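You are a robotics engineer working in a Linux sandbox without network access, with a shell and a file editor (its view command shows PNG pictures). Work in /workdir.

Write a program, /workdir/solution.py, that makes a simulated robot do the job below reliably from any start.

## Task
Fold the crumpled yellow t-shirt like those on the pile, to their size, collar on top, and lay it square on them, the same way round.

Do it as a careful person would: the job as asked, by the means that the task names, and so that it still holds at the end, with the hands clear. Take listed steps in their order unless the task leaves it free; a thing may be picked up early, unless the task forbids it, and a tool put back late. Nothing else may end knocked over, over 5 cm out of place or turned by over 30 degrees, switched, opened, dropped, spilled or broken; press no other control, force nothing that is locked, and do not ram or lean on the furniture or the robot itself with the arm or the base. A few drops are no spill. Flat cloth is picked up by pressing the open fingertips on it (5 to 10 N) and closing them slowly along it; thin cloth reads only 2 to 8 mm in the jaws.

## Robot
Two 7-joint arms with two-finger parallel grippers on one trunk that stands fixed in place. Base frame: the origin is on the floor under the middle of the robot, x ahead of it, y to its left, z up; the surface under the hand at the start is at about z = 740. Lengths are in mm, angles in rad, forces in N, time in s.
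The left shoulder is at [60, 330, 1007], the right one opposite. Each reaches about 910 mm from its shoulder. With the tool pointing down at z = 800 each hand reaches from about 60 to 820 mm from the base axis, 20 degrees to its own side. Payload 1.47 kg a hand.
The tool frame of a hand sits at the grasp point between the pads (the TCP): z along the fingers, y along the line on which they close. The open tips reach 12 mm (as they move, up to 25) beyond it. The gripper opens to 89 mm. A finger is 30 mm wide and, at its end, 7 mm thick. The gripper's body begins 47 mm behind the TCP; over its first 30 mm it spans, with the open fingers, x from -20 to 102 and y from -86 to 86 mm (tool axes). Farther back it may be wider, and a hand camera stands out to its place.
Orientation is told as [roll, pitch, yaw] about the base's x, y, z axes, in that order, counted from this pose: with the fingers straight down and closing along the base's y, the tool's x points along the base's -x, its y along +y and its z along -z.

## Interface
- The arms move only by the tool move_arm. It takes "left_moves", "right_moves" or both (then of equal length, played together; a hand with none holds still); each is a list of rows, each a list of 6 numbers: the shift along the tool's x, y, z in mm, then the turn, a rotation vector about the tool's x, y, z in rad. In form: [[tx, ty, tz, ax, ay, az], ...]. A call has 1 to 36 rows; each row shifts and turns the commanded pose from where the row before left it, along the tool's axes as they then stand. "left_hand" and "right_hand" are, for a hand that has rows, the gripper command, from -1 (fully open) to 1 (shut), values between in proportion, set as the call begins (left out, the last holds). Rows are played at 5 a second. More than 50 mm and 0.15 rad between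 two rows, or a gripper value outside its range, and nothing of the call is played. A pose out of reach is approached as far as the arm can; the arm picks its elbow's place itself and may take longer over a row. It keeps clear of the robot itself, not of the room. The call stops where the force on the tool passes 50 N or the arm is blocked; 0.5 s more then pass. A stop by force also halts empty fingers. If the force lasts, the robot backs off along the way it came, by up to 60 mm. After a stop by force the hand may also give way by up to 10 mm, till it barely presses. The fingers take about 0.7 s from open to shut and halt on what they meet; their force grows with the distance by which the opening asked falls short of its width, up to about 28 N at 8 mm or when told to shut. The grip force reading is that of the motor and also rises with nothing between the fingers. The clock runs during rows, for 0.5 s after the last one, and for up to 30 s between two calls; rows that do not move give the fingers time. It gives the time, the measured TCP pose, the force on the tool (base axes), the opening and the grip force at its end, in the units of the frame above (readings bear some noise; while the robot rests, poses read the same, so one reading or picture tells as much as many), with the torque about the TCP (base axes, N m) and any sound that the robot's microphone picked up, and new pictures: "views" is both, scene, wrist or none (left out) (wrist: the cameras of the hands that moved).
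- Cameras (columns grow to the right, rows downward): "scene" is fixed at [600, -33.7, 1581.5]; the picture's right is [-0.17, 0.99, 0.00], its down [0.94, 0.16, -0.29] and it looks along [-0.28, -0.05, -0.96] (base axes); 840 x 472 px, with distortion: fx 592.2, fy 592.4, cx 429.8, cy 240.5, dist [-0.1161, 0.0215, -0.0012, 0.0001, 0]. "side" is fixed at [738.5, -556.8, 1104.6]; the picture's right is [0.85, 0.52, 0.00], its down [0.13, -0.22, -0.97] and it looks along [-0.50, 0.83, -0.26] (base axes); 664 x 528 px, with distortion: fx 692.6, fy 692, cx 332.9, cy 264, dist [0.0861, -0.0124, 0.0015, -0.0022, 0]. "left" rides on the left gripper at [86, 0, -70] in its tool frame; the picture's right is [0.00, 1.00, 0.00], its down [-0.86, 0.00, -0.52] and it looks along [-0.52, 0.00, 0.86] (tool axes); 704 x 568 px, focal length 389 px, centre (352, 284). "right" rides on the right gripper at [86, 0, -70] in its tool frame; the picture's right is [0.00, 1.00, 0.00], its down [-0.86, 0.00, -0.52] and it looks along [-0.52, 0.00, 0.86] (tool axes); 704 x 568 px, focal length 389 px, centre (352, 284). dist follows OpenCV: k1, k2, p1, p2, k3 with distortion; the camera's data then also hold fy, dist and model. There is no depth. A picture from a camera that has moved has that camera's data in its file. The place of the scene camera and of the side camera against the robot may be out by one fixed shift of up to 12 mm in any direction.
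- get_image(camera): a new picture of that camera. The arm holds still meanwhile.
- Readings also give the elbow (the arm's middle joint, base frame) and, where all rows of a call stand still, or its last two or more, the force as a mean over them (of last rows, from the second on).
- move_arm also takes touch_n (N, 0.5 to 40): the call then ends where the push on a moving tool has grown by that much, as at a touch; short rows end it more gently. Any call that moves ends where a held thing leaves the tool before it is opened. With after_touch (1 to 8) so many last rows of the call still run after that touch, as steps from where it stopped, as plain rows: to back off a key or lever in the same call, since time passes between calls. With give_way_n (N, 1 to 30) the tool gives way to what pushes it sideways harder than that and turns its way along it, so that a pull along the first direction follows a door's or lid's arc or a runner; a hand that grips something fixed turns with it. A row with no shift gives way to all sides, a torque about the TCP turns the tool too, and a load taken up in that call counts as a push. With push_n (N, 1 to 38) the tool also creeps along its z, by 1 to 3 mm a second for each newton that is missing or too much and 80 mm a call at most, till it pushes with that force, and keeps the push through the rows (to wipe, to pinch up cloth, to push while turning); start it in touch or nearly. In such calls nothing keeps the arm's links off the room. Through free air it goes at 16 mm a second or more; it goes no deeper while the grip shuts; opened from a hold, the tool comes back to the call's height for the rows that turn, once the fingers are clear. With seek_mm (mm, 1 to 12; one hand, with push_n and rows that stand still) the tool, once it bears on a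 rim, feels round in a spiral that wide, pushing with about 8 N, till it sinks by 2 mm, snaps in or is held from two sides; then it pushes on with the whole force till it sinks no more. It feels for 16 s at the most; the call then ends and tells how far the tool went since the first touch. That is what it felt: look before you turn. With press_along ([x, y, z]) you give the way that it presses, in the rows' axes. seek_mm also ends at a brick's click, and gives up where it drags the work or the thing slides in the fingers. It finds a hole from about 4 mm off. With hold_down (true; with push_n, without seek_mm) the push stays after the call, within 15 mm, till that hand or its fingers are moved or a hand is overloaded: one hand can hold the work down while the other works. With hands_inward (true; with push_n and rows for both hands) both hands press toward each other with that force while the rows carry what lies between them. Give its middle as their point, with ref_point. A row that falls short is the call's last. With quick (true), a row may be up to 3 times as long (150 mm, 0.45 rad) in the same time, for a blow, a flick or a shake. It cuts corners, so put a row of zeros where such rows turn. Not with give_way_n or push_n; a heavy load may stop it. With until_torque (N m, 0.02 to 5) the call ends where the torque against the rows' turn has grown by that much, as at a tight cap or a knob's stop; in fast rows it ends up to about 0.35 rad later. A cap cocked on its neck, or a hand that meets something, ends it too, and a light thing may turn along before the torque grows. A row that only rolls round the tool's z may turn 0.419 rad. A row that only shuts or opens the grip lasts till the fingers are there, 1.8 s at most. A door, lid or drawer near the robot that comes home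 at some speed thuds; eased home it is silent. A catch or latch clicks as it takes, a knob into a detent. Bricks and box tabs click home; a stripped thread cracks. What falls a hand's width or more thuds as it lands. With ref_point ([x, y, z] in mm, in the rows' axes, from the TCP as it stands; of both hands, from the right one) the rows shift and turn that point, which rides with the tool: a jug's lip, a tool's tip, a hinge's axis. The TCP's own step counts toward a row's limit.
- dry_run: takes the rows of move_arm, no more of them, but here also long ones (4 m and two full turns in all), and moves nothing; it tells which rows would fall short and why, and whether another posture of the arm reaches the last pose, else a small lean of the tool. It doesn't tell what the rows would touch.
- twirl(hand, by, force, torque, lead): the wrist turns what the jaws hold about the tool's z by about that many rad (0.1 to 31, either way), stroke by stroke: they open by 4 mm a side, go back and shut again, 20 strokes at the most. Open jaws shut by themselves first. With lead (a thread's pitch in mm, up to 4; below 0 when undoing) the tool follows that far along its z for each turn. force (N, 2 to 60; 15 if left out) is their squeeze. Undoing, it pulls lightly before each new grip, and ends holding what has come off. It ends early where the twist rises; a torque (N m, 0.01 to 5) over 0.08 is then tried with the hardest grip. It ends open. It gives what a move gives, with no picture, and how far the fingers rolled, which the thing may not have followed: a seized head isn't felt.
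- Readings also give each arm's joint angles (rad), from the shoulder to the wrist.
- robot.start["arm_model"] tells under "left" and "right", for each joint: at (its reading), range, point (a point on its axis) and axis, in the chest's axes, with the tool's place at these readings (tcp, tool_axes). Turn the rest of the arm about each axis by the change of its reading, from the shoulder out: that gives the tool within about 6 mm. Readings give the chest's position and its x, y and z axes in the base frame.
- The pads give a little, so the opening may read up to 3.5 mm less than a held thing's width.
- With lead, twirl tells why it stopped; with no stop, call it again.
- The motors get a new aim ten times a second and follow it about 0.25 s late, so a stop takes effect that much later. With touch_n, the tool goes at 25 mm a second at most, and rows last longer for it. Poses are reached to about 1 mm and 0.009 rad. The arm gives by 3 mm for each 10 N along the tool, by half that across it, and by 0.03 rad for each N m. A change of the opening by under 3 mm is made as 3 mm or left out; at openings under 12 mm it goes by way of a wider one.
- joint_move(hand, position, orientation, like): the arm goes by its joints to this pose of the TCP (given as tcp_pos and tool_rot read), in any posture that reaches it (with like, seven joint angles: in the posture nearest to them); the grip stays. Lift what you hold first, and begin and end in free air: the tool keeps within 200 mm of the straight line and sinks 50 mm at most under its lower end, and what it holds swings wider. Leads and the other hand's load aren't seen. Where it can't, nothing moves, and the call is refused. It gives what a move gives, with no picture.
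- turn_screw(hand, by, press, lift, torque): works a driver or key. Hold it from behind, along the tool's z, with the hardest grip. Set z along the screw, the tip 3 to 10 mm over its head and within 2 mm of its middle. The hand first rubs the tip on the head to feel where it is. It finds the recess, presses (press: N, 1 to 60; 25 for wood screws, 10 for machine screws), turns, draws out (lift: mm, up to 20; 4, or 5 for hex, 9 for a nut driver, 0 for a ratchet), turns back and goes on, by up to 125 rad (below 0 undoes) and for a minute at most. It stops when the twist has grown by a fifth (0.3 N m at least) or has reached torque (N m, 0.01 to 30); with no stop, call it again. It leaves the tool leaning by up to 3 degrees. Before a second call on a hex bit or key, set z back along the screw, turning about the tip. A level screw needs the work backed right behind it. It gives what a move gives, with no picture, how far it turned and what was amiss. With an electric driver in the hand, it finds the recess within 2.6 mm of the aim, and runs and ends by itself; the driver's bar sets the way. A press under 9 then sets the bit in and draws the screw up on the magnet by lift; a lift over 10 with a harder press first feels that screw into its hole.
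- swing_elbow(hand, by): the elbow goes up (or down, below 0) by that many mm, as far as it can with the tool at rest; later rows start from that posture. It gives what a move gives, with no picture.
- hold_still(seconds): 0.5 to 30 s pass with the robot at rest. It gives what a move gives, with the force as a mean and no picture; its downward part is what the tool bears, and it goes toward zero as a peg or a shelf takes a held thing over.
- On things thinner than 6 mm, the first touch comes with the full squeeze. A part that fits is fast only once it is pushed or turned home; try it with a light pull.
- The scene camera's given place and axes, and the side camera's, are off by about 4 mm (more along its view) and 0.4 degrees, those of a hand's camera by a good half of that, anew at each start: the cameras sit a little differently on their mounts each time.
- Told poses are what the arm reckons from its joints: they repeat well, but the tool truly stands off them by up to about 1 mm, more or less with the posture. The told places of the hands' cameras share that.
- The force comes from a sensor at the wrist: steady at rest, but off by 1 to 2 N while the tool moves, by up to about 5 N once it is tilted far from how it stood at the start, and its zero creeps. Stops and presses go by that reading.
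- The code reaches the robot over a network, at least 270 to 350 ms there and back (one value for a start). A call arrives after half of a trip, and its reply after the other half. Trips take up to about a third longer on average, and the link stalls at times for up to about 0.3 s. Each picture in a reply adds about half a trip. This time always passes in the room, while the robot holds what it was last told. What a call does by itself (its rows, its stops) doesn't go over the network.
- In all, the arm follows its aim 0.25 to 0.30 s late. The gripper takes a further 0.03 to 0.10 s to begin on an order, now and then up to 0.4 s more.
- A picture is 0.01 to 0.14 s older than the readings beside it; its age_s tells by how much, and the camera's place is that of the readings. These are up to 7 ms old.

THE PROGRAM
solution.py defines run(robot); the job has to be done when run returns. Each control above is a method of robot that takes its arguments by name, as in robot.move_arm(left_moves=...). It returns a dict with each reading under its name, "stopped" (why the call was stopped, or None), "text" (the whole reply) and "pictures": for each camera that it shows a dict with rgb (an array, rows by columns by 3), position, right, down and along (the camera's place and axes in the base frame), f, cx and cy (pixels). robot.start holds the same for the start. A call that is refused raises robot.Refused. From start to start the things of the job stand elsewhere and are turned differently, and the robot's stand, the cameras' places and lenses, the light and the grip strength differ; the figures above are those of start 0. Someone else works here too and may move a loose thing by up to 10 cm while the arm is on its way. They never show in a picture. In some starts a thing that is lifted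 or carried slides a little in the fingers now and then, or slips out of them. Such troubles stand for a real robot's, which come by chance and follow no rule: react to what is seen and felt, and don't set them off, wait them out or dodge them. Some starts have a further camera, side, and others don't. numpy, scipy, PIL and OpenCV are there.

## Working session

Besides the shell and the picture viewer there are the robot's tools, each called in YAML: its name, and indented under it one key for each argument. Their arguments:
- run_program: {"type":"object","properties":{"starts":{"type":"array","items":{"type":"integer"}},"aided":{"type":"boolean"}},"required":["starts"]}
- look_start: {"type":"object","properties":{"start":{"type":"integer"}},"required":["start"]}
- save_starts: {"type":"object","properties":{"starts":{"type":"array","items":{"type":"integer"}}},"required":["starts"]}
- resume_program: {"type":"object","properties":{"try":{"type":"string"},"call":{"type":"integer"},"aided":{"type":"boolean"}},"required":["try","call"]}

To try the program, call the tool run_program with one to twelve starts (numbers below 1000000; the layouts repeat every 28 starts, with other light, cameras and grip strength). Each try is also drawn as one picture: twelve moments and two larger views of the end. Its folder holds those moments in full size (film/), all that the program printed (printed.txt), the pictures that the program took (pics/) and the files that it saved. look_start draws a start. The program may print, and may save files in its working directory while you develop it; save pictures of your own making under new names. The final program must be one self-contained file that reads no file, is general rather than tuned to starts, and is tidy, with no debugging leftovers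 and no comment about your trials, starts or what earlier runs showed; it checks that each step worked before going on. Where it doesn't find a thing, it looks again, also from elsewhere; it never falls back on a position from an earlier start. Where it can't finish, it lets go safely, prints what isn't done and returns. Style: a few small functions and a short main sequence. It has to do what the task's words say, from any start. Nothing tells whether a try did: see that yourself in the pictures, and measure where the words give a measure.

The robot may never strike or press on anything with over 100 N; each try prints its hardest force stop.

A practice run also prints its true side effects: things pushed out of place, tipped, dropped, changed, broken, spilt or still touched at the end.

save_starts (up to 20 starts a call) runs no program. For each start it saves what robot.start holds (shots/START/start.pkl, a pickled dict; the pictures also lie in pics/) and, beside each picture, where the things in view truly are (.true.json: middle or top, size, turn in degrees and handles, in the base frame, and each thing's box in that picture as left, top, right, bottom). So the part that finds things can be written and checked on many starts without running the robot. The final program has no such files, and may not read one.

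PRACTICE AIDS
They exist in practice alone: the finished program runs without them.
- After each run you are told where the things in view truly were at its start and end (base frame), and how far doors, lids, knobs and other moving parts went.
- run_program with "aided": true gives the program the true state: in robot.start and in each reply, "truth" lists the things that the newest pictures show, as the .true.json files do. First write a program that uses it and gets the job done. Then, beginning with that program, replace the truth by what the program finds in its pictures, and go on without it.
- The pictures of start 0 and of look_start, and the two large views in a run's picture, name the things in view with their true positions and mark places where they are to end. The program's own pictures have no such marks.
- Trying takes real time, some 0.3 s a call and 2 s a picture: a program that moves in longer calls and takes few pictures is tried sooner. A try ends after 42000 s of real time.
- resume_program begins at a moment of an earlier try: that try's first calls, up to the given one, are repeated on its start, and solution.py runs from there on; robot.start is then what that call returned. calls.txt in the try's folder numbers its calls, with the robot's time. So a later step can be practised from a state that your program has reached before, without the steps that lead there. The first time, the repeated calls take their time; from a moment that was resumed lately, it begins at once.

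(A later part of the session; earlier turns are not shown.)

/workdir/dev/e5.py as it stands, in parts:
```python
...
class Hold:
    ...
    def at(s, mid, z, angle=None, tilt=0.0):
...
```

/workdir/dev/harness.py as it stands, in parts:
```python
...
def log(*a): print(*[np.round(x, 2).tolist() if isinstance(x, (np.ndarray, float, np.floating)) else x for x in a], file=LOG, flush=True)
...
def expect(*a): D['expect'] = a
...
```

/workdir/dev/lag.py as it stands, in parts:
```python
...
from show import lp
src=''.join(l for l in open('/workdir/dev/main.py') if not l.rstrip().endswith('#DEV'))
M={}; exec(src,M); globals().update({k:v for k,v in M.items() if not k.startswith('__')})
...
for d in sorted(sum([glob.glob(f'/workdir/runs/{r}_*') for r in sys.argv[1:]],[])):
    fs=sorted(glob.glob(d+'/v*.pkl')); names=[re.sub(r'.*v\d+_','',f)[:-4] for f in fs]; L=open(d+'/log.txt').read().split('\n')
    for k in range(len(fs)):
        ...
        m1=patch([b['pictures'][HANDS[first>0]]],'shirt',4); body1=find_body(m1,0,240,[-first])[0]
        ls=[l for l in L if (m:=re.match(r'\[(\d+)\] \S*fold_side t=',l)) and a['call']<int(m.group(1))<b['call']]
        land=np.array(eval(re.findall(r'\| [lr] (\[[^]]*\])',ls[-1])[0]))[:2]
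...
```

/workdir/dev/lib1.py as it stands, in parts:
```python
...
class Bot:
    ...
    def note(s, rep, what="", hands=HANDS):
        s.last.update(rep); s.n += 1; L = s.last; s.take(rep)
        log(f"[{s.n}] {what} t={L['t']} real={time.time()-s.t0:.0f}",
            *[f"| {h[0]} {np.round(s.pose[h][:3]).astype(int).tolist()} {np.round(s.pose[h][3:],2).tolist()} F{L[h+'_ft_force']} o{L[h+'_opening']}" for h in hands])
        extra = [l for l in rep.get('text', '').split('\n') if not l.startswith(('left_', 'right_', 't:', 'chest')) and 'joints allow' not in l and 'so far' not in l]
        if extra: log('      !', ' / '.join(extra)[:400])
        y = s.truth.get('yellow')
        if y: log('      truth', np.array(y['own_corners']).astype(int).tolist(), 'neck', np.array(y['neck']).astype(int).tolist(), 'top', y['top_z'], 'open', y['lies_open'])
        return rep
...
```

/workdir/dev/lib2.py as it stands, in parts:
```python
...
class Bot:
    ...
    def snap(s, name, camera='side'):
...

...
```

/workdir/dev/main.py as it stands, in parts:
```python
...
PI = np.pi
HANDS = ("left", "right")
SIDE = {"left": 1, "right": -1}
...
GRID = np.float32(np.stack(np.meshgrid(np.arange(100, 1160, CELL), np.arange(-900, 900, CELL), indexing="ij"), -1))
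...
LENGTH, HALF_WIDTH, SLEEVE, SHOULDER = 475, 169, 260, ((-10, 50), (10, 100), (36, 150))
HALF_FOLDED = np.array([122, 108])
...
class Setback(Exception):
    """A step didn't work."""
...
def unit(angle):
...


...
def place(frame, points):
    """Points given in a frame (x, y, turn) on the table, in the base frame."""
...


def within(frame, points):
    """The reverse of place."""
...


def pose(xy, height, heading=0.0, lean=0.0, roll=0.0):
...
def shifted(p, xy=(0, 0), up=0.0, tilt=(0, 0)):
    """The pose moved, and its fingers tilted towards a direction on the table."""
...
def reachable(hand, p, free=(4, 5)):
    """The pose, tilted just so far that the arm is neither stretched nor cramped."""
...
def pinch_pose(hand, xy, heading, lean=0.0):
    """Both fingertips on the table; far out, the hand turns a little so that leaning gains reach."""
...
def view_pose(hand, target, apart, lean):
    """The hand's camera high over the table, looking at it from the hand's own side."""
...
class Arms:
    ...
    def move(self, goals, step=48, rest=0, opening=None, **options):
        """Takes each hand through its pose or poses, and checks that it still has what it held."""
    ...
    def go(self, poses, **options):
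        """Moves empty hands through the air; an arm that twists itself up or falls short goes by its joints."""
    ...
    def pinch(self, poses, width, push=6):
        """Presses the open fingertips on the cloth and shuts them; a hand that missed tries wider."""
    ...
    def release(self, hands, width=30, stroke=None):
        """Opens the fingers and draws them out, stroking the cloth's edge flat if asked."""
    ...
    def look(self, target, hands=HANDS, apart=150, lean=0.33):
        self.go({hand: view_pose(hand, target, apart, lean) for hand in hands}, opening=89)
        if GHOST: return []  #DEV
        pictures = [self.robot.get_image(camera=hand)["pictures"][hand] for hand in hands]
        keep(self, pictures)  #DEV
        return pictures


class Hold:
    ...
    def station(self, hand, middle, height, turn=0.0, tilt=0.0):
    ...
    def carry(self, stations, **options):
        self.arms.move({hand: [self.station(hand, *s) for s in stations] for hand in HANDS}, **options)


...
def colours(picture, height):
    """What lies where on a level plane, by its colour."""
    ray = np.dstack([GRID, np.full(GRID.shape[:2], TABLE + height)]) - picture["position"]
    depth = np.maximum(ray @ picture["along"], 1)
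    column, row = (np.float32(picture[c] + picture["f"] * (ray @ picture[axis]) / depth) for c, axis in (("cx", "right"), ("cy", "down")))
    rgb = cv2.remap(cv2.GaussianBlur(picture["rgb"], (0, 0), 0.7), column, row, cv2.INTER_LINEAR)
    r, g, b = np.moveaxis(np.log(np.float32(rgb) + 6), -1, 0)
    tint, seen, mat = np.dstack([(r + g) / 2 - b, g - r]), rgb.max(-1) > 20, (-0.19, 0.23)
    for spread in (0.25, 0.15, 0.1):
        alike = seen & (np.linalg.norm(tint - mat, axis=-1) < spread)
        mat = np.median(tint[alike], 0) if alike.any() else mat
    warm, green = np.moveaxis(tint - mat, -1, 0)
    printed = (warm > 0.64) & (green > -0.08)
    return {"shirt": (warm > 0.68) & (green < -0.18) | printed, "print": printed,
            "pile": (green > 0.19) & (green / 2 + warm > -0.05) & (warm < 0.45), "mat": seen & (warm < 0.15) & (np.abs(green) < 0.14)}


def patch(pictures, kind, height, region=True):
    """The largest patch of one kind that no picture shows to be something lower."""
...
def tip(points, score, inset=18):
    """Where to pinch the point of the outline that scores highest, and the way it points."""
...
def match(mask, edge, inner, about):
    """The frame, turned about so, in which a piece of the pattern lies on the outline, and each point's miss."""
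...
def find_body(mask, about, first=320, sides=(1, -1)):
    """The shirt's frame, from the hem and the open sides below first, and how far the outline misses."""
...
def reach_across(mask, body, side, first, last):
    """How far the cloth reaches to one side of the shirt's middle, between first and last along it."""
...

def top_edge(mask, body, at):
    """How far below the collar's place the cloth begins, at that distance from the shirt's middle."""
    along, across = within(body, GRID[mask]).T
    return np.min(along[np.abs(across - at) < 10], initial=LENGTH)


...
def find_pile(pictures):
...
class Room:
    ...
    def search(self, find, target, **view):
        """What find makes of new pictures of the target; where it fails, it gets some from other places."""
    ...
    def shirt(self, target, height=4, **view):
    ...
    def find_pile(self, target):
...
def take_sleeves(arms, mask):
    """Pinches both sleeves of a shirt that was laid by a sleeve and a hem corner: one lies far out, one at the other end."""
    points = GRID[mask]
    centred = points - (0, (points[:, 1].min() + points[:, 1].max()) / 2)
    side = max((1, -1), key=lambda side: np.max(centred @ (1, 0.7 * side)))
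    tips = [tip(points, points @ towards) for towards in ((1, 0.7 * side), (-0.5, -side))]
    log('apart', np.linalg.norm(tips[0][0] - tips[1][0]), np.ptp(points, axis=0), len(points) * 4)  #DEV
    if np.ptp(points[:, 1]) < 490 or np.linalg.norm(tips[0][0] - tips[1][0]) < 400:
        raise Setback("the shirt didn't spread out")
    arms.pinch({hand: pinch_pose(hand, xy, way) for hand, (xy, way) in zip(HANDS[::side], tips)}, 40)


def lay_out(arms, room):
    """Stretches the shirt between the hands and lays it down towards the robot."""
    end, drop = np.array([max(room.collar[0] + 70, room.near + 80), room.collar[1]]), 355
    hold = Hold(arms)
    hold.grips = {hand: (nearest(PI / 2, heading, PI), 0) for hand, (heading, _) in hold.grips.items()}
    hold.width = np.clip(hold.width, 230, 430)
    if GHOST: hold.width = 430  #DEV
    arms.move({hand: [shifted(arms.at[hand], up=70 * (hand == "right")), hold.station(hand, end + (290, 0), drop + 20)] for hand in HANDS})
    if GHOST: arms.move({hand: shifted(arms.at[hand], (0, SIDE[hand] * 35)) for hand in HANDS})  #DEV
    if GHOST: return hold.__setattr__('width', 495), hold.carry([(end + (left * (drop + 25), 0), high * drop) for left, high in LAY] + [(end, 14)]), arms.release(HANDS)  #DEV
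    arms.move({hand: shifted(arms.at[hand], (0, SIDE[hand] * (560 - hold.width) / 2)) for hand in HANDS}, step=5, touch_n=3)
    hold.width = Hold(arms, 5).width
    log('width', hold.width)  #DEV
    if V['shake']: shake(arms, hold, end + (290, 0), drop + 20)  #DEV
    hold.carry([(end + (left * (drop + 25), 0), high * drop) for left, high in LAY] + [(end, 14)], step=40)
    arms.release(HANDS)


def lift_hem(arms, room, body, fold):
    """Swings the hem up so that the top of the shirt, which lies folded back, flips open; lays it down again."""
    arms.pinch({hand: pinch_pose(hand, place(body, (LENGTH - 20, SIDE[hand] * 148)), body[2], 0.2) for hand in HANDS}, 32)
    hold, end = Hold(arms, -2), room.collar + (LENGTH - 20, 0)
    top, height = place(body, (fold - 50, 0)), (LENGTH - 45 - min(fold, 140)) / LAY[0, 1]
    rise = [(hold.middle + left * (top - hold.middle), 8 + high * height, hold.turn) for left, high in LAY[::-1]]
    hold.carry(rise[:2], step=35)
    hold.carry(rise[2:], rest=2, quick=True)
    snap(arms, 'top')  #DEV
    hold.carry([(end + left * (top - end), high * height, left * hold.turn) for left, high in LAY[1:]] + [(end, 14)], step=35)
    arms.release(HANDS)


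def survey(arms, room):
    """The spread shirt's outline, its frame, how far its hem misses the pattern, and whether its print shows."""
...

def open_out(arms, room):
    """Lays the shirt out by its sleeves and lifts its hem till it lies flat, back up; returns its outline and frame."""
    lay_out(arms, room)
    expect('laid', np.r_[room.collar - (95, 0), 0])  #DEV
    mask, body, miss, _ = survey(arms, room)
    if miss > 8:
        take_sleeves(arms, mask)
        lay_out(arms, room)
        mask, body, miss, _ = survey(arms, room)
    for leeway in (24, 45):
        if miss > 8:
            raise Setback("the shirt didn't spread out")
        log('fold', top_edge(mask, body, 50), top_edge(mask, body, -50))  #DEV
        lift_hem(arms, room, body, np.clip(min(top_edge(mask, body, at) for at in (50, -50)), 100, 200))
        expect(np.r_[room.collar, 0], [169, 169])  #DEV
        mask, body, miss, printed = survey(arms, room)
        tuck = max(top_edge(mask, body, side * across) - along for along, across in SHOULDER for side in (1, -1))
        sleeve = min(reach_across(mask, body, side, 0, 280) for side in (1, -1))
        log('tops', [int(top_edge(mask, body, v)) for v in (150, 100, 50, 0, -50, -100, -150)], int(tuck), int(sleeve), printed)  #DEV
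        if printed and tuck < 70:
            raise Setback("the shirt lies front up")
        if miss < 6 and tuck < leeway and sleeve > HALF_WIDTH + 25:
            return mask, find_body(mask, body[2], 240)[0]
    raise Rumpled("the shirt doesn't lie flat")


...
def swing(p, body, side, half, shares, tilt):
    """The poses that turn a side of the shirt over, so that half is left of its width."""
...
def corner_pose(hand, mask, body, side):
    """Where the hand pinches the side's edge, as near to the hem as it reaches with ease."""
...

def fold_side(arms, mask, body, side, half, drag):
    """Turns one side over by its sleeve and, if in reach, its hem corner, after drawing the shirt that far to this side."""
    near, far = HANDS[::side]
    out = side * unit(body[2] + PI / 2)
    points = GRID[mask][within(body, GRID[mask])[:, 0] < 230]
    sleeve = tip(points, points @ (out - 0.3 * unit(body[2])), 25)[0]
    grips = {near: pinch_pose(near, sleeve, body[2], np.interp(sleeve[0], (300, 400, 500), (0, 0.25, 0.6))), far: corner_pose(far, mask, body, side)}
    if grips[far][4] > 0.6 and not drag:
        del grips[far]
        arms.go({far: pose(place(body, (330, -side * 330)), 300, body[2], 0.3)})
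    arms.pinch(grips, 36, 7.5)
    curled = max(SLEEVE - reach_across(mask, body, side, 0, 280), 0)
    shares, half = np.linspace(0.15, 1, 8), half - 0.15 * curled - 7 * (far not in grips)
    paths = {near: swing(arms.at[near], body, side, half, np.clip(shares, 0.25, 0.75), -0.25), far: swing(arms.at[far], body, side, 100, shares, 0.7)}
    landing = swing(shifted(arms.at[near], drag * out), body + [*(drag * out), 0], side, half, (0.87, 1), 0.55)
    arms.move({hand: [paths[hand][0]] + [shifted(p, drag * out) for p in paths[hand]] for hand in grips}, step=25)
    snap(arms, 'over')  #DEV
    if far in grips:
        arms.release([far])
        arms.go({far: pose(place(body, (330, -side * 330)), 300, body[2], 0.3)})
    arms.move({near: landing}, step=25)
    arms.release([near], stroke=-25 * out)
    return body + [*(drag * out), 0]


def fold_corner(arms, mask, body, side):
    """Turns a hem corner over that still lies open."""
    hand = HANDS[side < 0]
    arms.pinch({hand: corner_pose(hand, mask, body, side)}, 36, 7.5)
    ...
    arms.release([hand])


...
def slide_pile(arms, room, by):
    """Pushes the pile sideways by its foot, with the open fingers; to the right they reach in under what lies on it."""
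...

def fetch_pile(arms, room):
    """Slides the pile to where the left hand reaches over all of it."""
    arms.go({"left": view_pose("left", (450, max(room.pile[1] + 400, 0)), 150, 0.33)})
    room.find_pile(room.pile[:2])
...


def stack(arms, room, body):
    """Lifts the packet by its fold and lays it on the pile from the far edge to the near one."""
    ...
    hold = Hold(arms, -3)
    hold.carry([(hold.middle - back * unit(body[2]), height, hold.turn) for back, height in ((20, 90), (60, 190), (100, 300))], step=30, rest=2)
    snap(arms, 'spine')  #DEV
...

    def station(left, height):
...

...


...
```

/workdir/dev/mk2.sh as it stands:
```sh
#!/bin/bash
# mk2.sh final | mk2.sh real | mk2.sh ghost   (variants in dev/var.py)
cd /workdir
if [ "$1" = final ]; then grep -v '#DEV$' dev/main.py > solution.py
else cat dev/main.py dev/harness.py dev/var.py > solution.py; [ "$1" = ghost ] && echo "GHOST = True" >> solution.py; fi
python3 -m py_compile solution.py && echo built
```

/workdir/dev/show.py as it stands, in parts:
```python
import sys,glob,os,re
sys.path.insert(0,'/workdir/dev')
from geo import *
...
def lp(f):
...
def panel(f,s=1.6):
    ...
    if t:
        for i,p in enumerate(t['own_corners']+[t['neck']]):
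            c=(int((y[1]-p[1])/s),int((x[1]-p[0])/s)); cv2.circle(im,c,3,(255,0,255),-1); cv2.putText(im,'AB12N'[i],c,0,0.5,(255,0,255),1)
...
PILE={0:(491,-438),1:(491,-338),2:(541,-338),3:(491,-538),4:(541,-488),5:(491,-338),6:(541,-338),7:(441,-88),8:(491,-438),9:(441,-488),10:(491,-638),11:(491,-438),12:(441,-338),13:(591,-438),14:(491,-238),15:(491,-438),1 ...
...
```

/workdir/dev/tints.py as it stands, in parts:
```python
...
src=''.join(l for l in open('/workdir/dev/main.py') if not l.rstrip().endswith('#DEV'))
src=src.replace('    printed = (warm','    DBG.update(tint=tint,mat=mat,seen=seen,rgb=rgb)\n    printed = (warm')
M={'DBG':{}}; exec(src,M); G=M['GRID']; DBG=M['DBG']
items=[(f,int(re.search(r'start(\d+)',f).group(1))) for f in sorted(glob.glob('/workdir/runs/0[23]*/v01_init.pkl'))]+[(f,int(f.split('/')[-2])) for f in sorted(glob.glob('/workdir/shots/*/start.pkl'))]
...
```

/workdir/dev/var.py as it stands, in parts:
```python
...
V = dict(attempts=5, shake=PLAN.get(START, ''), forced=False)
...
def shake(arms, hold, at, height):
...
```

View /tmp/a.png

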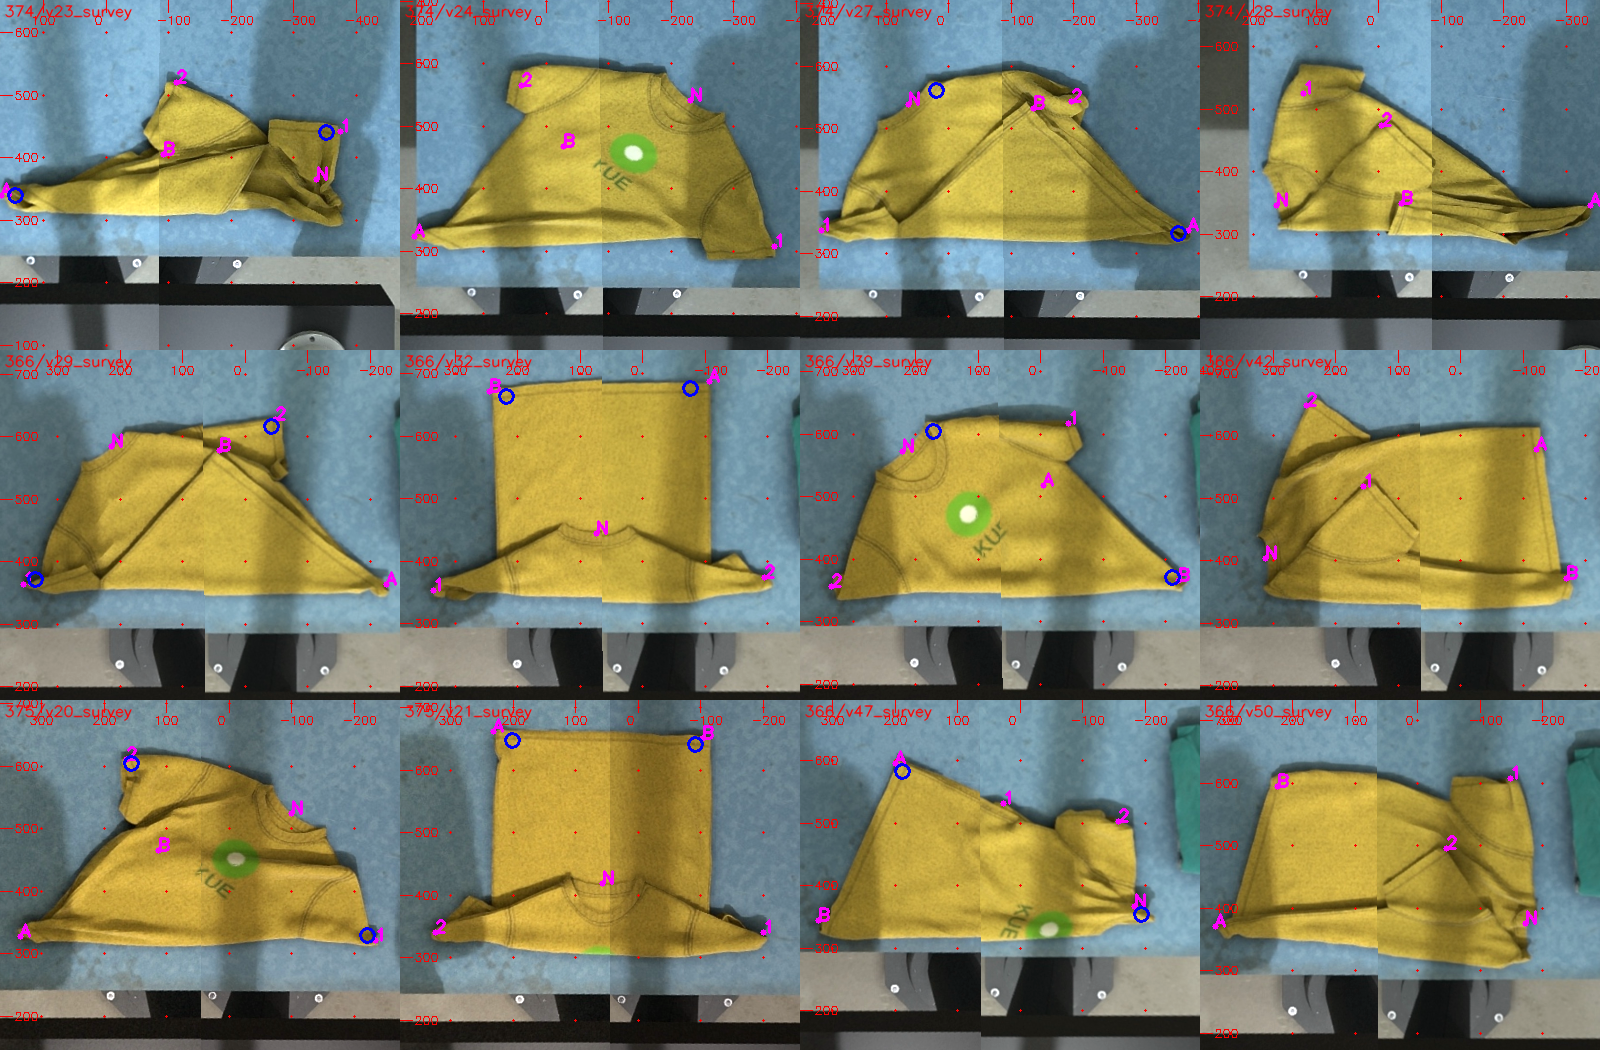

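```bash
cd /workdir && cat > dev/tri2.py <<'EOF'
import sys,glob,re,os
sys.path.insert(0,'/workdir/dev')
import numpy as np
from show import lp
src=''.join(l for l in open('/workdir/dev/main.py') if not l.rstrip().endswith('#DEV'))
M={}; exec(src,M); globals().update({k:v for k,v in M.items() if not k.startswith('__')})
for f in sorted(sum([glob.glob(f'/workdir/runs/{r}_*/v*_{n}.pkl') for r in sys.argv[1:] for n in('survey','open_out')],[])):
    a=lp(f); t=a['truth']['yellow']
    if t['lies_open']>0.85: continue
    C=np.array(t['own_corners'])[:,:2]
    if min(C[:2,0])>max(C[2:,0])+120: continue
    mask=patch(list(a['pictures'].values()),'shirt',4); P=GRID[mask]
    w=0
    for l in open(os.path.dirname(f)+'/log.txt'):
        if l.startswith('width'): w=float(l.split()[1])
        if (m:=re.match(r'\[(\d+)\]',l)) and int(m.group(1))>a['call']: break
    ends=[(s*P[:,1]>np.max(s*P[:,1])-110).sum()*4 for s in(1,-1)]; side=1 if ends[0]<ends[1] else -1
    cen=P-(0,(P[:,1].min()+P[:,1].max())/2); old=max((1,-1),key=lambda s:np.max(cen@(1,0.7*s)))
    def hit(side):
        o=''
        for tw in((1,0.7*side),(-0.5,-side)):
            q=tip(P,P@tw)[0]; d=np.linalg.norm(C-q,axis=1); o+='AB12'[d.argmin()] if d.min()<60 else '-'
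        return o
    print(f[14:-4].replace('start','')[:11],'w%d'%w,np.ptp(P,axis=0).astype(int),len(P)*4//1000,'ends %.2f'%(max(ends)/min(ends)),'old',hit(old),'new',hit(side),any((colours(p,4)['print']&mask).sum()*4>1500 for p in a['pictures'].values()))
EOF
python3 dev/tri2.py 026 027 028 030 031 | sort -k2,2 | paste - - | cut -c1-170
```

```text
028_321/v20 w100 [394 246] 75 ends 1.23 old B- new -1 False	028_317/v06 w141 [238 236] 35 ends 1.20 old B2 new B- False
028_312/v23 w350 [262 430] 70 ends 1.51 old B1 new -- False	028_317/v07 w385 [182 394] 50 ends 1.85 old -B new B2 False
028_317/v10 w396 [286 438] 101 ends 1.05 old 2B new A- True	028_312/v24 w399 [392 450] 138 ends 1.05 old A1 new -B True
028_308/v21 w410 [212 458] 59 ends 1.16 old B- new 2A False	028_313/v23 w413 [390 478] 139 ends 1.33 old -A new B2 True
028_321/v24 w416 [316 452] 89 ends 2.08 old 12 new 12 False	028_313/v11 w434 [326 506] 103 ends 2.03 old B2 new A- False
028_313/v18 w442 [318 474] 98 ends 2.00 old -B new 1- True	028_326/v15 w443 [210 466] 57 ends 3.50 old B2 new 21 False
028_329/v21 w448 [290 484] 93 ends 1.19 old B- new 1A False	028_329/v25 w448 [266 484] 83 ends 1.15 old 2B new 2B False
031_370/v44 w449 [220 498] 74 ends 1.02 old -B new -B True	028_308/v22 w453 [196 472] 55 ends 1.27 old B- new 2B False
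028_326/v12 w453 [208 470] 54 ends 2.78 old B2 new 21 False	028_308/v14 w456 [356 502] 130 ends 1.24 old 1A new B- True
031_367/v19 w463 [318 460] 76 ends 1.69 old A2 new AB False	031_370/v55 w464 [270 470] 67 ends 1.97 old B- new 2A False
028_308/v18 w466 [216 482] 57 ends 1.89 old B- new 2A False	028_321/v21 w466 [286 484] 83 ends 2.72 old -B new 1- True
031_372/v24 w470 [250 496] 82 ends 1.14 old 2B new A- False	028_313/v19 w474 [226 488] 58 ends 3.31 old -B new B- False
028_329/v26 w476 [294 460] 96 ends 1.30 old -B new 12 True	028_326/v11 w478 [274 502] 78 ends 1.26 old 12 new -B False
028_335/v04 w479 [296 530] 90 ends 1.11 old 12 new 12 True	031_366/v42 w479 [328 498] 126 ends 1.14 old 2B new A- False
028_329/v22 w480 [218 486] 75 ends 1.22 old 2B new 2B False	028_313/v22 w482 [264 506] 75 ends 1.01 old 2A new B- False
028_320/v04 w485 [264 514] 96 ends 2.45 old 12 new -- True	028_308/v13 w486 [272 510] 92 ends 1.06 old A- new -B False
028_308/v17 w487 [256 520] 81 ends 1.14 old A2 new A2 False	031_374/v36 w488 [284 524] 120 ends 1.42 old 1A new B- False
031_366/v50 w489 [312 508] 124 ends 1.87 old 1A new B- False	031_370/v18 w491 [290 516] 122 ends 1.14 old B- new B- False
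031_367/v24 w492 [266 486] 66 ends 2.16 old A2 new AB False	028_326/v20 w494 [290 518] 123 ends 1.18 old 2B new A- False
031_382/v22 w495 [298 522] 98 ends 1.51 old 21 new -A True	031_374/v28 w497 [282 518] 77 ends 5.31 old 1A new A- False
030_356/v12 w499 [300 520] 127 ends 1.48 old 1A new B- False	031_389/v24 w502 [304 508] 104 ends 1.16 old 21 new 21 True
031_372/v27 w508 [288 534] 101 ends 1.28 old 12 new 12 False	031_366/v47 w513 [284 530] 99 ends 1.07 old A- new A- True
031_370/v15 w515 [254 530] 80 ends 1.59 old -A new 2- False	031_370/v47 w517 [294 514] 95 ends 1.60 old A- new A- False
028_309/v22 w519 [258 544] 98 ends 1.90 old 12 new -B False	028_326/v19 w519 [326 552] 101 ends 2.25 old -B new 12 True
031_366/v24 w519 [184 488] 47 ends 1.00 old -1 new -1 False	028_317/v11 w521 [298 504] 93 ends 1.14 old 12 new 12 False
028_315/v09 w522 [268 538] 98 ends 1.53 old 12 new -B False	027_306/v04 w523 [274 474] 90 ends 1.41 old 12 new -- True
028_309/v09 w523 [226 576] 84 ends 1.97 old 21 new 21 False	028_318/v11 w523 [308 544] 106 ends 1.40 old 12 new 12 True
031_370/v52 w525 [262 538] 89 ends 1.75 old A- new A- True	031_374/v31 w527 [216 546] 63 ends 4.34 old 1A new A- False
031_374/v23 w532 [228 540] 65 ends 3.59 old 1A new A- False	028_317/v14 w533 [272 544] 100 ends 1.01 old 12 new 12 False
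031_370/v23 w537 [308 566] 109 ends 2.04 old 21 new 21 True	030_356/v11 w548 [222 558] 80 ends 1.05 old 1A new -- False
031_381/v24 w548 [276 562] 99 ends 1.44 old 21 new 21 True	028_326/v16 w552 [202 546] 56 ends 1.39 old 2B new B2 False
030_346/v11 w555 [280 576] 104 ends 2.04 old 21 new 21 False	030_354/v11 w555 [286 568] 108 ends 1.78 old 21 new 21 False
031_366/v29 w555 [284 578] 104 ends 2.04 old 21 new 21 False	031_366/v39 w555 [290 558] 108 ends 2.20 old -B new 12 True
031_367/v29 w555 [326 564] 109 ends 1.92 old 12 new 12 True	031_372/v32 w555 [306 566] 104 ends 1.19 old 12 new 12 True
031_374/v24 w555 [310 574] 112 ends 2.81 old 21 new 21 True	031_374/v27 w555 [276 590] 103 ends 1.66 old -A new 21 False
031_374/v32 w555 [280 576] 108 ends 1.80 old 21 new 21 True	031_374/v35 w555 [284 570] 98 ends 1.84 old -A new 21 False
031_375/v20 w555 [304 572] 108 ends 2.00 old 21 new 21 True	031_423/v23 w555 [336 558] 111 ends 2.19 old 21 new 21 True
031_395/v27 w557 [324 564] 118 ends 1.81 old 21 new 21 True	
```

```bash
cd /workdir && sed -i 's/^    print(f\[14.*/    rule=lambda c:max((1,-1),key=lambda s:np.max((P-(0,c))@(1,0.7*s))); mid=(P[:,1].min()+P[:,1].max())\/2\n    if "12" in (hit(1),hit(-1),hit(1)[::-1],hit(-1)[::-1]): print(f[14:-4].replace("start","")[:11],"w%d"%w,*[hit(rule(mid+k*(P[:,1].mean()-mid))) for k in(0,0.5,1,1.5,2,3)],hit(rule(np.median(P[:,1]))))/' dev/tri2.py; python3 dev/tri2.py 026 027 028 030 031 | sort -k2,2 | paste - - - | cut -c1-170
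```

```text
028_321/v24 w416 12 12 12 12 12 12 12	028_326/v15 w443 B2 B2 B2 B2 B2 21 B2	028_326/v12 w453 B2 B2 B2 B2 B2 21 B2
028_329/v26 w476 -B 12 12 12 12 12 12	028_326/v11 w478 12 12 12 12 12 12 12	028_335/v04 w479 12 12 12 12 12 12 12
028_320/v04 w485 12 12 12 12 12 -- 12	031_382/v22 w495 21 21 21 21 21 21 21	031_389/v24 w502 21 21 21 21 21 21 21
031_372/v27 w508 12 12 12 12 12 12 12	028_309/v22 w519 12 12 12 12 12 12 12	028_326/v19 w519 -B 12 12 12 12 12 12
028_317/v11 w521 12 12 12 12 12 12 12	028_315/v09 w522 12 12 12 12 12 12 12	027_306/v04 w523 12 12 12 12 12 12 12
028_309/v09 w523 21 21 21 21 21 21 21	028_318/v11 w523 12 12 12 12 12 12 12	028_317/v14 w533 12 12 12 12 12 12 12
031_370/v23 w537 21 21 21 21 21 21 21	031_381/v24 w548 21 21 21 21 21 21 21	030_346/v11 w555 21 21 21 21 21 21 21
030_354/v11 w555 21 21 21 21 21 21 21	031_366/v29 w555 21 21 21 21 21 21 21	031_366/v39 w555 -B -B 12 12 12 12 12
031_367/v29 w555 12 12 12 12 12 12 12	031_372/v32 w555 12 12 12 12 12 12 12	031_374/v24 w555 21 21 21 21 21 21 21
031_374/v27 w555 -A -A 21 21 21 21 21	031_374/v32 w555 21 21 21 21 21 21 21	031_374/v35 w555 -A 21 21 21 21 21 21
031_375/v20 w555 21 21 21 21 21 21 21	031_423/v23 w555 21 21 21 21 21 21 21	031_395/v27 w557 21 21 21 21 21 21 21
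```

```bash
cd /workdir && cp dev/main.py dev/main_031.py && cp dev/var.py dev/var_031.py && python3 - <<'EOF'
s=open('dev/main.py').read()
def rep(a,b,n=1):
    global s
    assert s.count(a)==n,(a,s.count(a))
    s=s.replace(a,b)
rep('''    if V['shake']: shake(arms, hold, end + (290, 0), drop + 20)  #DEV
''','')
# colours
rep('''    """What lies where on a level plane, by its colour."""''','''    """What lies where on a level plane, by its colour against the mat, which is the bluest thing in view."""''')
rep('''    tint, seen, mat = np.dstack([(r + g) / 2 - b, g - r]), rgb.max(-1) > 20, (-0.19, 0.23)
    for spread in (0.25, 0.15, 0.1):
        alike = seen & (np.linalg.norm(tint - mat, axis=-1) < spread)
        mat = np.median(tint[alike], 0) if alike.any() else mat
''','''    tint, seen = np.dstack([(r + g) / 2 - b, g - r]), rgb.max(-1) > 20
    tints = tint[rgb.max(-1) >= 0.2 * rgb.max()]
    mat = np.median(tints[np.argsort(tints @ (1, 0.5))[:len(tints) // 6 + 1]], 0)
    for _ in range(3):
        off = np.linalg.norm(tints - mat, axis=1)
        mat = np.median(tints[off < off.min() + 0.1], 0)
''')
# hem
rep('''def top_edge(mask, body, at):
    """How far below the collar's place the cloth begins, at that distance from the shirt's middle."""
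    along, across = within(body, GRID[mask]).T
    return np.min(along[np.abs(across - at) < 10], initial=LENGTH)
''','''def reach_along(mask, body, at):
    """Where along the shirt the cloth begins and ends, at that distance from its middle."""
    along, across = within(body, GRID[mask]).T
    cut = along[np.abs(across - at) < 10]
    return cut.min(initial=LENGTH), cut.max(initial=LENGTH - 30)
''')
rep('''    arms.pinch({hand: pinch_pose(hand, place(body, (LENGTH - 20, SIDE[hand] * 148)), body[2], 0.2) for hand in HANDS}, 32)
''','''    fold = np.clip(min(reach_along(mask, body, at)[0] for at in (50, -50)), 100, 200)
    corners = {hand: (reach_along(mask, body, SIDE[hand] * 148)[1] - 21, SIDE[hand] * 148) for hand in HANDS}
    log('fold', fold, corners)  #DEV
    arms.pinch({hand: pinch_pose(hand, place(body, corners[hand]), body[2], 0.2) for hand in HANDS}, 32)
''')
rep('def lift_hem(arms, room, body, fold):','def lift_hem(arms, room, mask, body):')
rep('''        log('fold', top_edge(mask, body, 50), top_edge(mask, body, -50))  #DEV
        lift_hem(arms, room, body, np.clip(min(top_edge(mask, body, at) for at in (50, -50)), 100, 200))
''','''        lift_hem(arms, room, mask, body)
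''')
rep('top_edge(mask, body, side * across)','reach_along(mask, body, side * across)[0]')
rep('int(top_edge(mask, body, v))','int(reach_along(mask, body, v)[0])')
# re-grip
rep('''    centred = points - (0, (points[:, 1].min() + points[:, 1].max()) / 2)
    side = max((1, -1), key=lambda side: np.max(centred @ (1, 0.7 * side)))
''','''    side = max((1, -1), key=lambda side: np.max((points - np.median(points, 0)) @ (1, 0.7 * side)))
''')
rep('''    lay_out(arms, room)
    expect('laid', np.r_[room.collar - (95, 0), 0])  #DEV
    mask, body, miss, _ = survey(arms, room)
    if miss > 8:
        take_sleeves(arms, mask)
        lay_out(arms, room)
        mask, body, miss, _ = survey(arms, room)
''','''    for last in (False, False, True):
        lay_out(arms, room)
        expect('laid', np.r_[room.collar - (95, 0), 0])  #DEV
        mask, body, miss, _ = survey(arms, room)
        if miss < 8 or last:
            break
        take_sleeves(arms, mask)
''')
# carry
rep('''        self.arms.move({hand: [self.station(hand, *s) for s in stations] for hand in HANDS}, **options)
''','''        paths = {hand: [self.station(hand, *s) for s in stations] for hand in HANDS}
        self.arms.move(paths, **options)
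        if any(np.linalg.norm(self.arms.at[hand][:3] - paths[hand][-1][:3]) > 60 for hand in HANDS):
            raise Setback("the arms stopped short")
''')
# side fold
a=s.index('def fold_side('); b=s.index('def fold_corner(')
s=s[:a]+'''def fold_side(arms, room, mask, body, side, half, drag):
    """Turns one side over by its sleeve and, if in reach, its hem corner, after drawing the shirt that far to this side."""
    near, far = HANDS[::side]
    out, aside = side * unit(body[2] + PI / 2), pose(place(body, (330, -side * 330)), 300, body[2], 0.3)
    points = GRID[mask][within(body, GRID[mask])[:, 0] < 230]
    sleeve = tip(points, points @ (out - 0.3 * unit(body[2])), 25)[0]
    grips = {near: pinch_pose(near, sleeve, body[2], np.interp(sleeve[0], (300, 400, 500), (0, 0.25, 0.6))), far: corner_pose(far, mask, body, side)}
    if grips[far][4] > 0.6 and not drag:
        del grips[far]
        arms.go({far: aside})
    arms.pinch(grips, 36, 7.5)
    curled = max(SLEEVE - reach_across(mask, body, side, 0, 280), 0)
    shares, half, grip = np.linspace(0.15, 1, 8), half - 0.15 * curled - 7 * (far not in grips), arms.at[near]
    paths = {near: swing(grip, body, side, half, np.clip(shares, 0.25, 0.75), -0.25), far: swing(arms.at[far], body, side, 100, shares, 0.7)}
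    arms.move({hand: [paths[hand][0]] + [shifted(p, drag * out) for p in paths[hand]] for hand in grips}, step=25)
    snap(arms, 'over')  #DEV
    if far in grips:
        arms.release([far])
        arms.go({far: aside})
    if drag:
        grip, body = shifted(grip, drag * out), body + [*(drag * out), 0]
        half -= 0.8 * (shoulder_lag(room, body, side) - 6)
    arms.move({near: swing(grip, body, side, half, (0.87, 1), 0.55)}, step=25)
    arms.release([near], stroke=-25 * out)
    return body


'''+s[b:]
rep('''def fold_side(''','''def shoulder_lag(room, body, side):
    """How far the shoulders have stayed behind as the shirt was drawn to that side, seen by the free hand."""
    expect(body, [169, 169])  #DEV
    mask = room.shirt(place(body, (300, 0)), hands=[HANDS[side > 0]])
    shoulders = place(find_body(mask, body[2], 240, [-side])[0], (100, 0))
    log('lag', -side * within(body, shoulders)[1])  #DEV
    return np.clip(-side * within(body, shoulders)[1], -5, 40)


def fold_side(''')
rep('fold_side(arms, mask, body, side, half, drag)','fold_side(arms, room, mask, body, side, half, drag)')
# pile
a=s.index('def fetch_pile('); b=s.index('def stack(')
s=s[:a]+'''def fetch_pile(arms, room, body):
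    """Slides the pile towards the packet if the left hand would have to tilt far to reach over it."""
    def tilt(shift):
        return reachable("left", pose(room.pile[:2] + (167, 72 + shift), 310, -PI / 2, 0.64))[5]

    arms.go({"left": view_pose("left", (450, max(room.pile[1] + 400, 0)), 150, 0.33)})
    room.find_pile(room.pile[:2])
    gap = place(body, (130, 0))[1] - room.pile[1] - 2 * HALF_FOLDED[1] - 30
    if tilt(0) > 0.85 and gap > 10:
        slide_pile(arms, room, next((shift for shift in np.arange(0, gap, 10) if tilt(shift) < 0.45), gap))
        room.find_pile(room.pile[:2])


'''+s[b:]
rep('fetch_pile(arms, room)\n','fetch_pile(arms, room, body)\n')
rep('(60, 190), (100, 300))]','(60, 190), (100, 310))]')
open('dev/main.py','w').write(s)
EOF
sed -i "s/src=src.replace('    printed = (warm'/src=src.replace('    printed = (warm'/" dev/tints.py; python3 dev/tints.py
cat > dev/tints2.py <<'EOF'
import sys
sys.path.insert(0,'/workdir/dev')
from show import *
src=''.join(l for l in open('/workdir/dev/main.py') if not l.rstrip().endswith('#DEV'))
src=src.replace('    printed = (warm','    DBG.update(mat=mat,share=(off<0.1).mean())\n    printed = (warm')
M={'DBG':{}}; exec(src,M); DBG=M['DBG']; R=[]
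for d in sorted(glob.glob('/workdir/runs/03[01]_*')):
    T={'left':[],'right':[]}
    for f in sorted(glob.glob(d+'/v*.pkl'))[:22]:
        for c,p in lp(f)['pictures'].items():
            if c in T: M['colours'](p,4); T[c].append((DBG['mat'],DBG['share'],f[14:]))
    for c in T:
        m=np.median([t[0] for t in T[c]],0); R+=[(round(float(np.linalg.norm(t[0]-m)),3),round(t[1],2),t[2],c) for t in T[c]]
print(len(R),sorted(R)[-4:],sorted(R,key=lambda r:r[1])[:3])
EOF
python3 dev/tints2.py
```

```text
192
[[ -0.4    0.07  -0.04  -0.     1.1   -0.41  -0.1    0.42  76.  ]
 [ -0.3    0.14  -0.03  -0.     1.1   -0.4   -0.09   0.43  87.82]
 [ -0.25   0.18  -0.01  -0.     1.12  -0.39  -0.08   0.43  96.1 ]
 [ -0.19   0.22  -0.     0.     1.14  -0.39  -0.04   0.44 113.  ]
 [ -0.12   0.28   0.     0.     1.18  -0.38  -0.02   0.45 134.  ]
 [ -0.08   0.3    0.01   0.01   1.21  -0.37  -0.02   0.46 149.18]
 [ -0.02   0.41   0.01   0.01   1.24  -0.37  -0.02   0.48 164.  ]]
[[19019.       1.      -0.17     0.22    -0.04     0.01     1.1     -0.37      nan      nan    88.  ]
 [   10.       1.      -0.12     0.23    -0.04     0.01     1.19    -0.39    -0.1      0.45    89.  ]
 [15015.       1.      -0.13     0.19    -0.03     0.01      nan      nan      nan      nan    98.  ]
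 [  346.       1.      -0.13     0.22    -0.03     0.01     1.19    -0.39    -0.08     0.44    95.  ]
 [ 7007.       1.      -0.21     0.23    -0.03     0.01     1.13    -0.38      nan      nan    84.  ]
 [  318.       1.      -0.14     0.21    -0.03     0.       1.19    -0.4     -0.1      0.45    94.  ]]
487 [(0.012, np.float64(0.55), '030_start352/v03_take_ends.pkl', 'right'), (0.014, np.float64(0.55), '031_start381/v03_take_ends.pkl', 'right'), (0.015, np.float64(0.28), '030_start360/v06_survey.pkl', 'left'), (0.017, np.float64(0.42), '030_start339/v22_final.pkl', 'right')] [(0.0, np.float64(0.13), '030_start346/v08_fold_sides.pkl', 'left'), (0.004, np.float64(0.14), '030_start354/v08_fold_sides.pkl', 'left'), (0.001, np.float64(0.14), '031_start382/v08_fold_sides.pkl', 'left')]
```

```bash
cd /workdir && sed -i 's|\[:len(tints) // 6 + 1\]|[:len(tints) // 10 + 1]|' dev/main.py && cat > dev/rooms.py <<'EOF'
import sys
sys.path.insert(0,'/workdir/dev')
from show import *
src=''.join(l for l in open('/workdir/dev/main.py') if not l.rstrip().endswith('#DEV'))
M={}; exec(src,M); G=M['GRID']; R=[]
for f in sorted(glob.glob('/workdir/runs/0[23]*/v01_init.pkl')):
    st=int(re.search(r'start(\d+)',f).group(1)); px,py=PILE[st%28]; P=list(lp(f)['pictures'].values())
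    try: pile=M['find_pile'](P)
    except Exception as e: print(f,e); continue
    (near,right),(_,left)=np.percentile(G[M['patch'](P,'mat',0)],[0.3,99.7],0)
    R.append([st,pile[0]-px,pile[1]-py,np.degrees(pile[2]),near-px+251,right-py+172,left-py-843])
R=np.array(R); np.set_printoptions(suppress=True,precision=1,linewidth=200); print(len(R)); print(np.percentile(R,[0,5,50,95,100],axis=0)[:,1:]); print(R[R[:,0]==384])
EOF
python3 dev/rooms.py; cat > dev/var.py <<'EOF'
V = dict(attempts=1)
GHOSTS = {27: [27, 10, 7], 55: [13, 23, 0], 83: [9, 2, 21], 111: [4, 14, 3]}
EOF
dev/mk2.sh ghost
```

```text
96
[[-4.8 -2.2  0.  -2.   4.  -7. ]
 [-3.5 -1.   0.  -2.   4.  -5. ]
 [-0.7  2.4  0.   2.  10.  -1. ]
 [ 4.   6.   1.4  6.  14.   5. ]
 [ 4.3 12.   2.   8.  20.   5. ]]
[[384.   -4.8   5.5   1.6  -2.   12.   -5. ]]
built
```

run_program:
  starts: [27,55,83,111]
  aided: true

```text
start 27: the program ran to its end; ended at 712 s after 244 calls; force stops 0; side effects: none; picture: runs/032_start27/film.png
truly, at the start (base frame, mm): yellow t-shirt middle [645.0, 217.0, 766.0], its own corners (two of the hem, then the upper outer ends) [[591.0, 192.0, 746.0], [616.0, 240.0, 742.0], [656.0, 184.0, 741.0], [638.0, 363.0, 747.0]], the middle of its top edge [684.0, 257.0, 742.0], 21% lying open; folded teal t-shirt middle [641.0, -288.0, 771.0], turned -89.0 degrees
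truly, at the end (base frame, mm): yellow t-shirt middle [645.0, 217.0, 766.0], its own corners (two of the hem, then the upper outer ends) [[591.0, 192.0, 746.0], [616.0, 240.0, 742.0], [656.0, 184.0, 741.0], [638.0, 363.0, 747.0]], the middle of its top edge [684.0, 257.0, 742.0], 21% lying open
The shirt lies folded on the pile.
The shirt lies folded on the pile.
The shirt lies folded on the pile.

start 55: the program ran to its end; ended at 742 s after 260 calls; force stops 0; side effects: none; picture: runs/032_start55/film.png
truly, at the start (base frame, mm): yellow t-shirt middle [645.0, 217.0, 766.0], its own corners (two of the hem, then the upper outer ends) [[591.0, 192.0, 746.0], [616.0, 240.0, 742.0], [656.0, 184.0, 741.0], [638.0, 363.0, 747.0]], the middle of its top edge [684.0, 257.0, 742.0], 21% lying open; folded teal t-shirt middle [641.0, -288.0, 771.0], turned -89.0 degrees; folded grey t-shirt middle [639.0, -296.0, 750.0], turned -91.0 degrees
truly, at the end (base frame, mm): yellow t-shirt middle [645.0, 217.0, 766.0], its own corners (two of the hem, then the upper outer ends) [[591.0, 192.0, 746.0], [616.0, 240.0, 742.0], [656.0, 184.0, 741.0], [638.0, 363.0, 747.0]], the middle of its top edge [684.0, 257.0, 742.0], 21% lying open
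The shirt lies folded on the pile.
The shirt lies folded on the pile.
The shirt lies folded on the pile.

start 83: the program ran to its end; ended at 720 s after 251 calls; force stops 0; side effects: none; picture: runs/032_start83/film.png
truly, at the start (base frame, mm): yellow t-shirt middle [645.0, 217.0, 766.0], its own corners (two of the hem, then the upper outer ends) [[591.0, 192.0, 746.0], [616.0, 240.0, 742.0], [656.0, 184.0, 741.0], [638.0, 363.0, 747.0]], the middle of its top edge [684.0, 257.0, 742.0], 21% lying open; folded teal t-shirt middle [641.0, -288.0, 771.0], turned -89.0 degrees; folded grey t-shirt middle [639.0, -296.0, 750.0], turned -91.0 degrees
truly, at the end (base frame, mm): yellow t-shirt middle [645.0, 217.0, 766.0], its own corners (two of the hem, then the upper outer ends) [[591.0, 192.0, 746.0], [616.0, 240.0, 742.0], [656.0, 184.0, 741.0], [638.0, 363.0, 747.0]], the middle of its top edge [684.0, 257.0, 742.0], 21% lying open
The shirt lies folded on the pile.
The shirt lies folded on the pile.
The shirt lies folded on the pile.

start 111: the program ran to its end; ended at 740 s after 254 calls; force stops 0; side effects: none; picture: runs/032_start111/film.png
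truly, at the start (base frame, mm): yellow t-shirt middle [645.0, 217.0, 766.0], its own corners (two of the hem, then the upper outer ends) [[591.0, 192.0, 746.0], [616.0, 240.0, 742.0], [656.0, 184.0, 741.0], [638.0, 363.0, 747.0]], the middle of its top edge [684.0, 257.0, 742.0], 21% lying open
truly, at the end (base frame, mm): yellow t-shirt middle [645.0, 217.0, 766.0], its own corners (two of the hem, then the upper outer ends) [[591.0, 192.0, 746.0], [616.0, 240.0, 742.0], [656.0, 184.0, 741.0], [638.0, 363.0, 747.0]], the middle of its top edge [684.0, 257.0, 742.0], 21% lying open
The shirt lies folded on the pile.
The shirt lies folded on the pile.
The shirt lies folded on the pile.
```

```bash
cd /workdir && grep -h -B1 '  !' runs/032*/log.txt | sed 's/ J\[[^]]*\]//g; s/ F\[[^]]*\]//g' | cut -c1-200; grep -h '^pile\|^lag' runs/032*/log.txt | cut -c1-24 | tr '\n' ' '; grep -h 'shoulder_lag' runs/032*/log.txt | sed 's/ F\[[^]]*\]//g' | cut -c1-170 | head -20
```

```text
[91] L10 take_ends t=268.4 | l [404, -232, 1384] [0.18, 1.6, -0.45] o40.4
      ! left hand : row 29 (row 29: the arm would meet the other arm; short by 7.0 mm and 0.122 rad)
pile [540.0, -488.0] [20 lag 4.35 pile [540.0, -488.0] [20 pile [540.0, -287.0] [21 pile [492.0, -238.0] [21 lag 4.21 pile [492.0, -238.0] [21 pile [492.0, -538.0] [21 lag 4.39 pile [492.0, -538.0] [21 pile [492.0, -318.0] [21 pile [640.0, -288.0] [20 lag 4.22 pile [640.0, -288.0] [20 pile [640.0, -239.0] [21 pile [492.0, -638.0] [21 lag 5.18 pile [492.0, -638.0] [21 pile [492.0, -318.0] [21 pile [440.0, -88.0] [208 lag 4.23 pile [440.0, -88.0] [208 pile [592.0, -438.0] [21 lag 4.33 pile [592.0, -438.0] [21 pile [592.0, -287.0] [21 pile [592.0, -538.0] [21 lag 4.4 pile [592.0, -538.0] [21 pile [592.0, -287.0] [21 pile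 [492.0, -438.0] [21 lag 4.35 pile [492.0, -438.0] [21 pile [492.0, -318.0] [21 pile [440.0, -488.0] [20 lag 4.35 pile [440.0, -488.0] [20 pile [440.0, -388.0] [20 pile [540.0, -338.0] [21 lag 5.15 pile [540.0, -338.0] [21 pile [540.0, -285.0] [21 pile [440.0, -188.0] [20 lag 5.38 pile [440.0, -188.0] [20 [33] L4 fold_sides.fold_side.shoulder_lag.look.go t=106.0 | l [543, 178, 1240] [-1.57, 0.38, 0.06] o88.8 J[-0.4, 0.2, 0.6, 1.0, 0.3, 1.8, -1.3]
[123] L14 fold_sides.fold_side.shoulder_lag.look.go t=365.9 | l [528, 260, 1242] [-1.57, 0.35, 0.06] o88.3 J[0.3, 0.1, -0.4, 1.0, 0.4, 1.9, -1.6]
[200] L3 fold_sides.fold_side.shoulder_lag.look.go t=590.0 | l [543, 178, 1240] [-1.57, 0.38, 0.06] o88.8 J[0.0, 0.2, 0.1, 1.0, 0.4, 1.8, -1.4]
[33] L27 fold_sides.fold_side.shoulder_lag.look.go t=102.4 | l [600, 227, 1217] [-1.57, 0.39, 0.16] o88.8 J[-0.6, 0.3, 0.9, 1.1, 0.1, 1.6, -1.4]
[117] L10 fold_sides.fold_side.shoulder_lag.look.go t=353.2 | r [543, -202, 1240] [1.57, 0.37, -0.06] o88.8 J[-0.6, 0.2, 0.8, 1.0, 0.2, 1.8, -1.3]
[207] L7 fold_sides.fold_side.shoulder_lag.look.go t=612.3 | l [491, 387, 1244] [-1.57, 0.29, 0.04] o88.8 J[-0.5, 0.1, 0.2, 1.0, 0.3, 2.0, -1.8]
[34] L13 fold_sides.fold_side.shoulder_lag.look.go t=107.6 | l [574, 183, 1232] [-1.57, 0.4, 0.11] o88.3 J[-0.7, 0.4, 1.1, 1.0, 0.0, 1.7, -1.2]
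[123] L23 fold_sides.fold_side.shoulder_lag.look.go t=358.3 | l [574, 183, 1232] [-1.57, 0.4, 0.11] o88.7 J[-0.2, 0.2, 0.3, 1.0, 0.3, 1.7, -1.4]
[205] L0 fold_sides.fold_side.shoulder_lag.look.go t=599.8 | l [543, 178, 1240] [-1.57, 0.38, 0.06] o88.7 J[-0.5, 0.2, 0.8, 1.0, 0.2, 1.8, -1.3]
[33] L9 fold_sides.fold_side.shoulder_lag.look.go t=103.4 | l [543, 178, 1240] [-1.57, 0.38, 0.06] o88.9 J[-0.5, 0.2, 0.8, 1.0, 0.2, 1.8, -1.3]
[131] L2 fold_sides.fold_side.shoulder_lag.look.go t=375.0 | l [543, 178, 1240] [-1.57, 0.38, 0.06] o88.4 J[-0.1, 0.2, 0.2, 1.0, 0.4, 1.8, -1.4]
[217] L21 fold_sides.fold_side.shoulder_lag.look.go t=626.0 | l [516, 302, 1242] [-1.57, 0.33, 0.05] o88.9 J[0.1, 0.1, -0.4, 1.0, 0.4, 2.0, -1.6]
```

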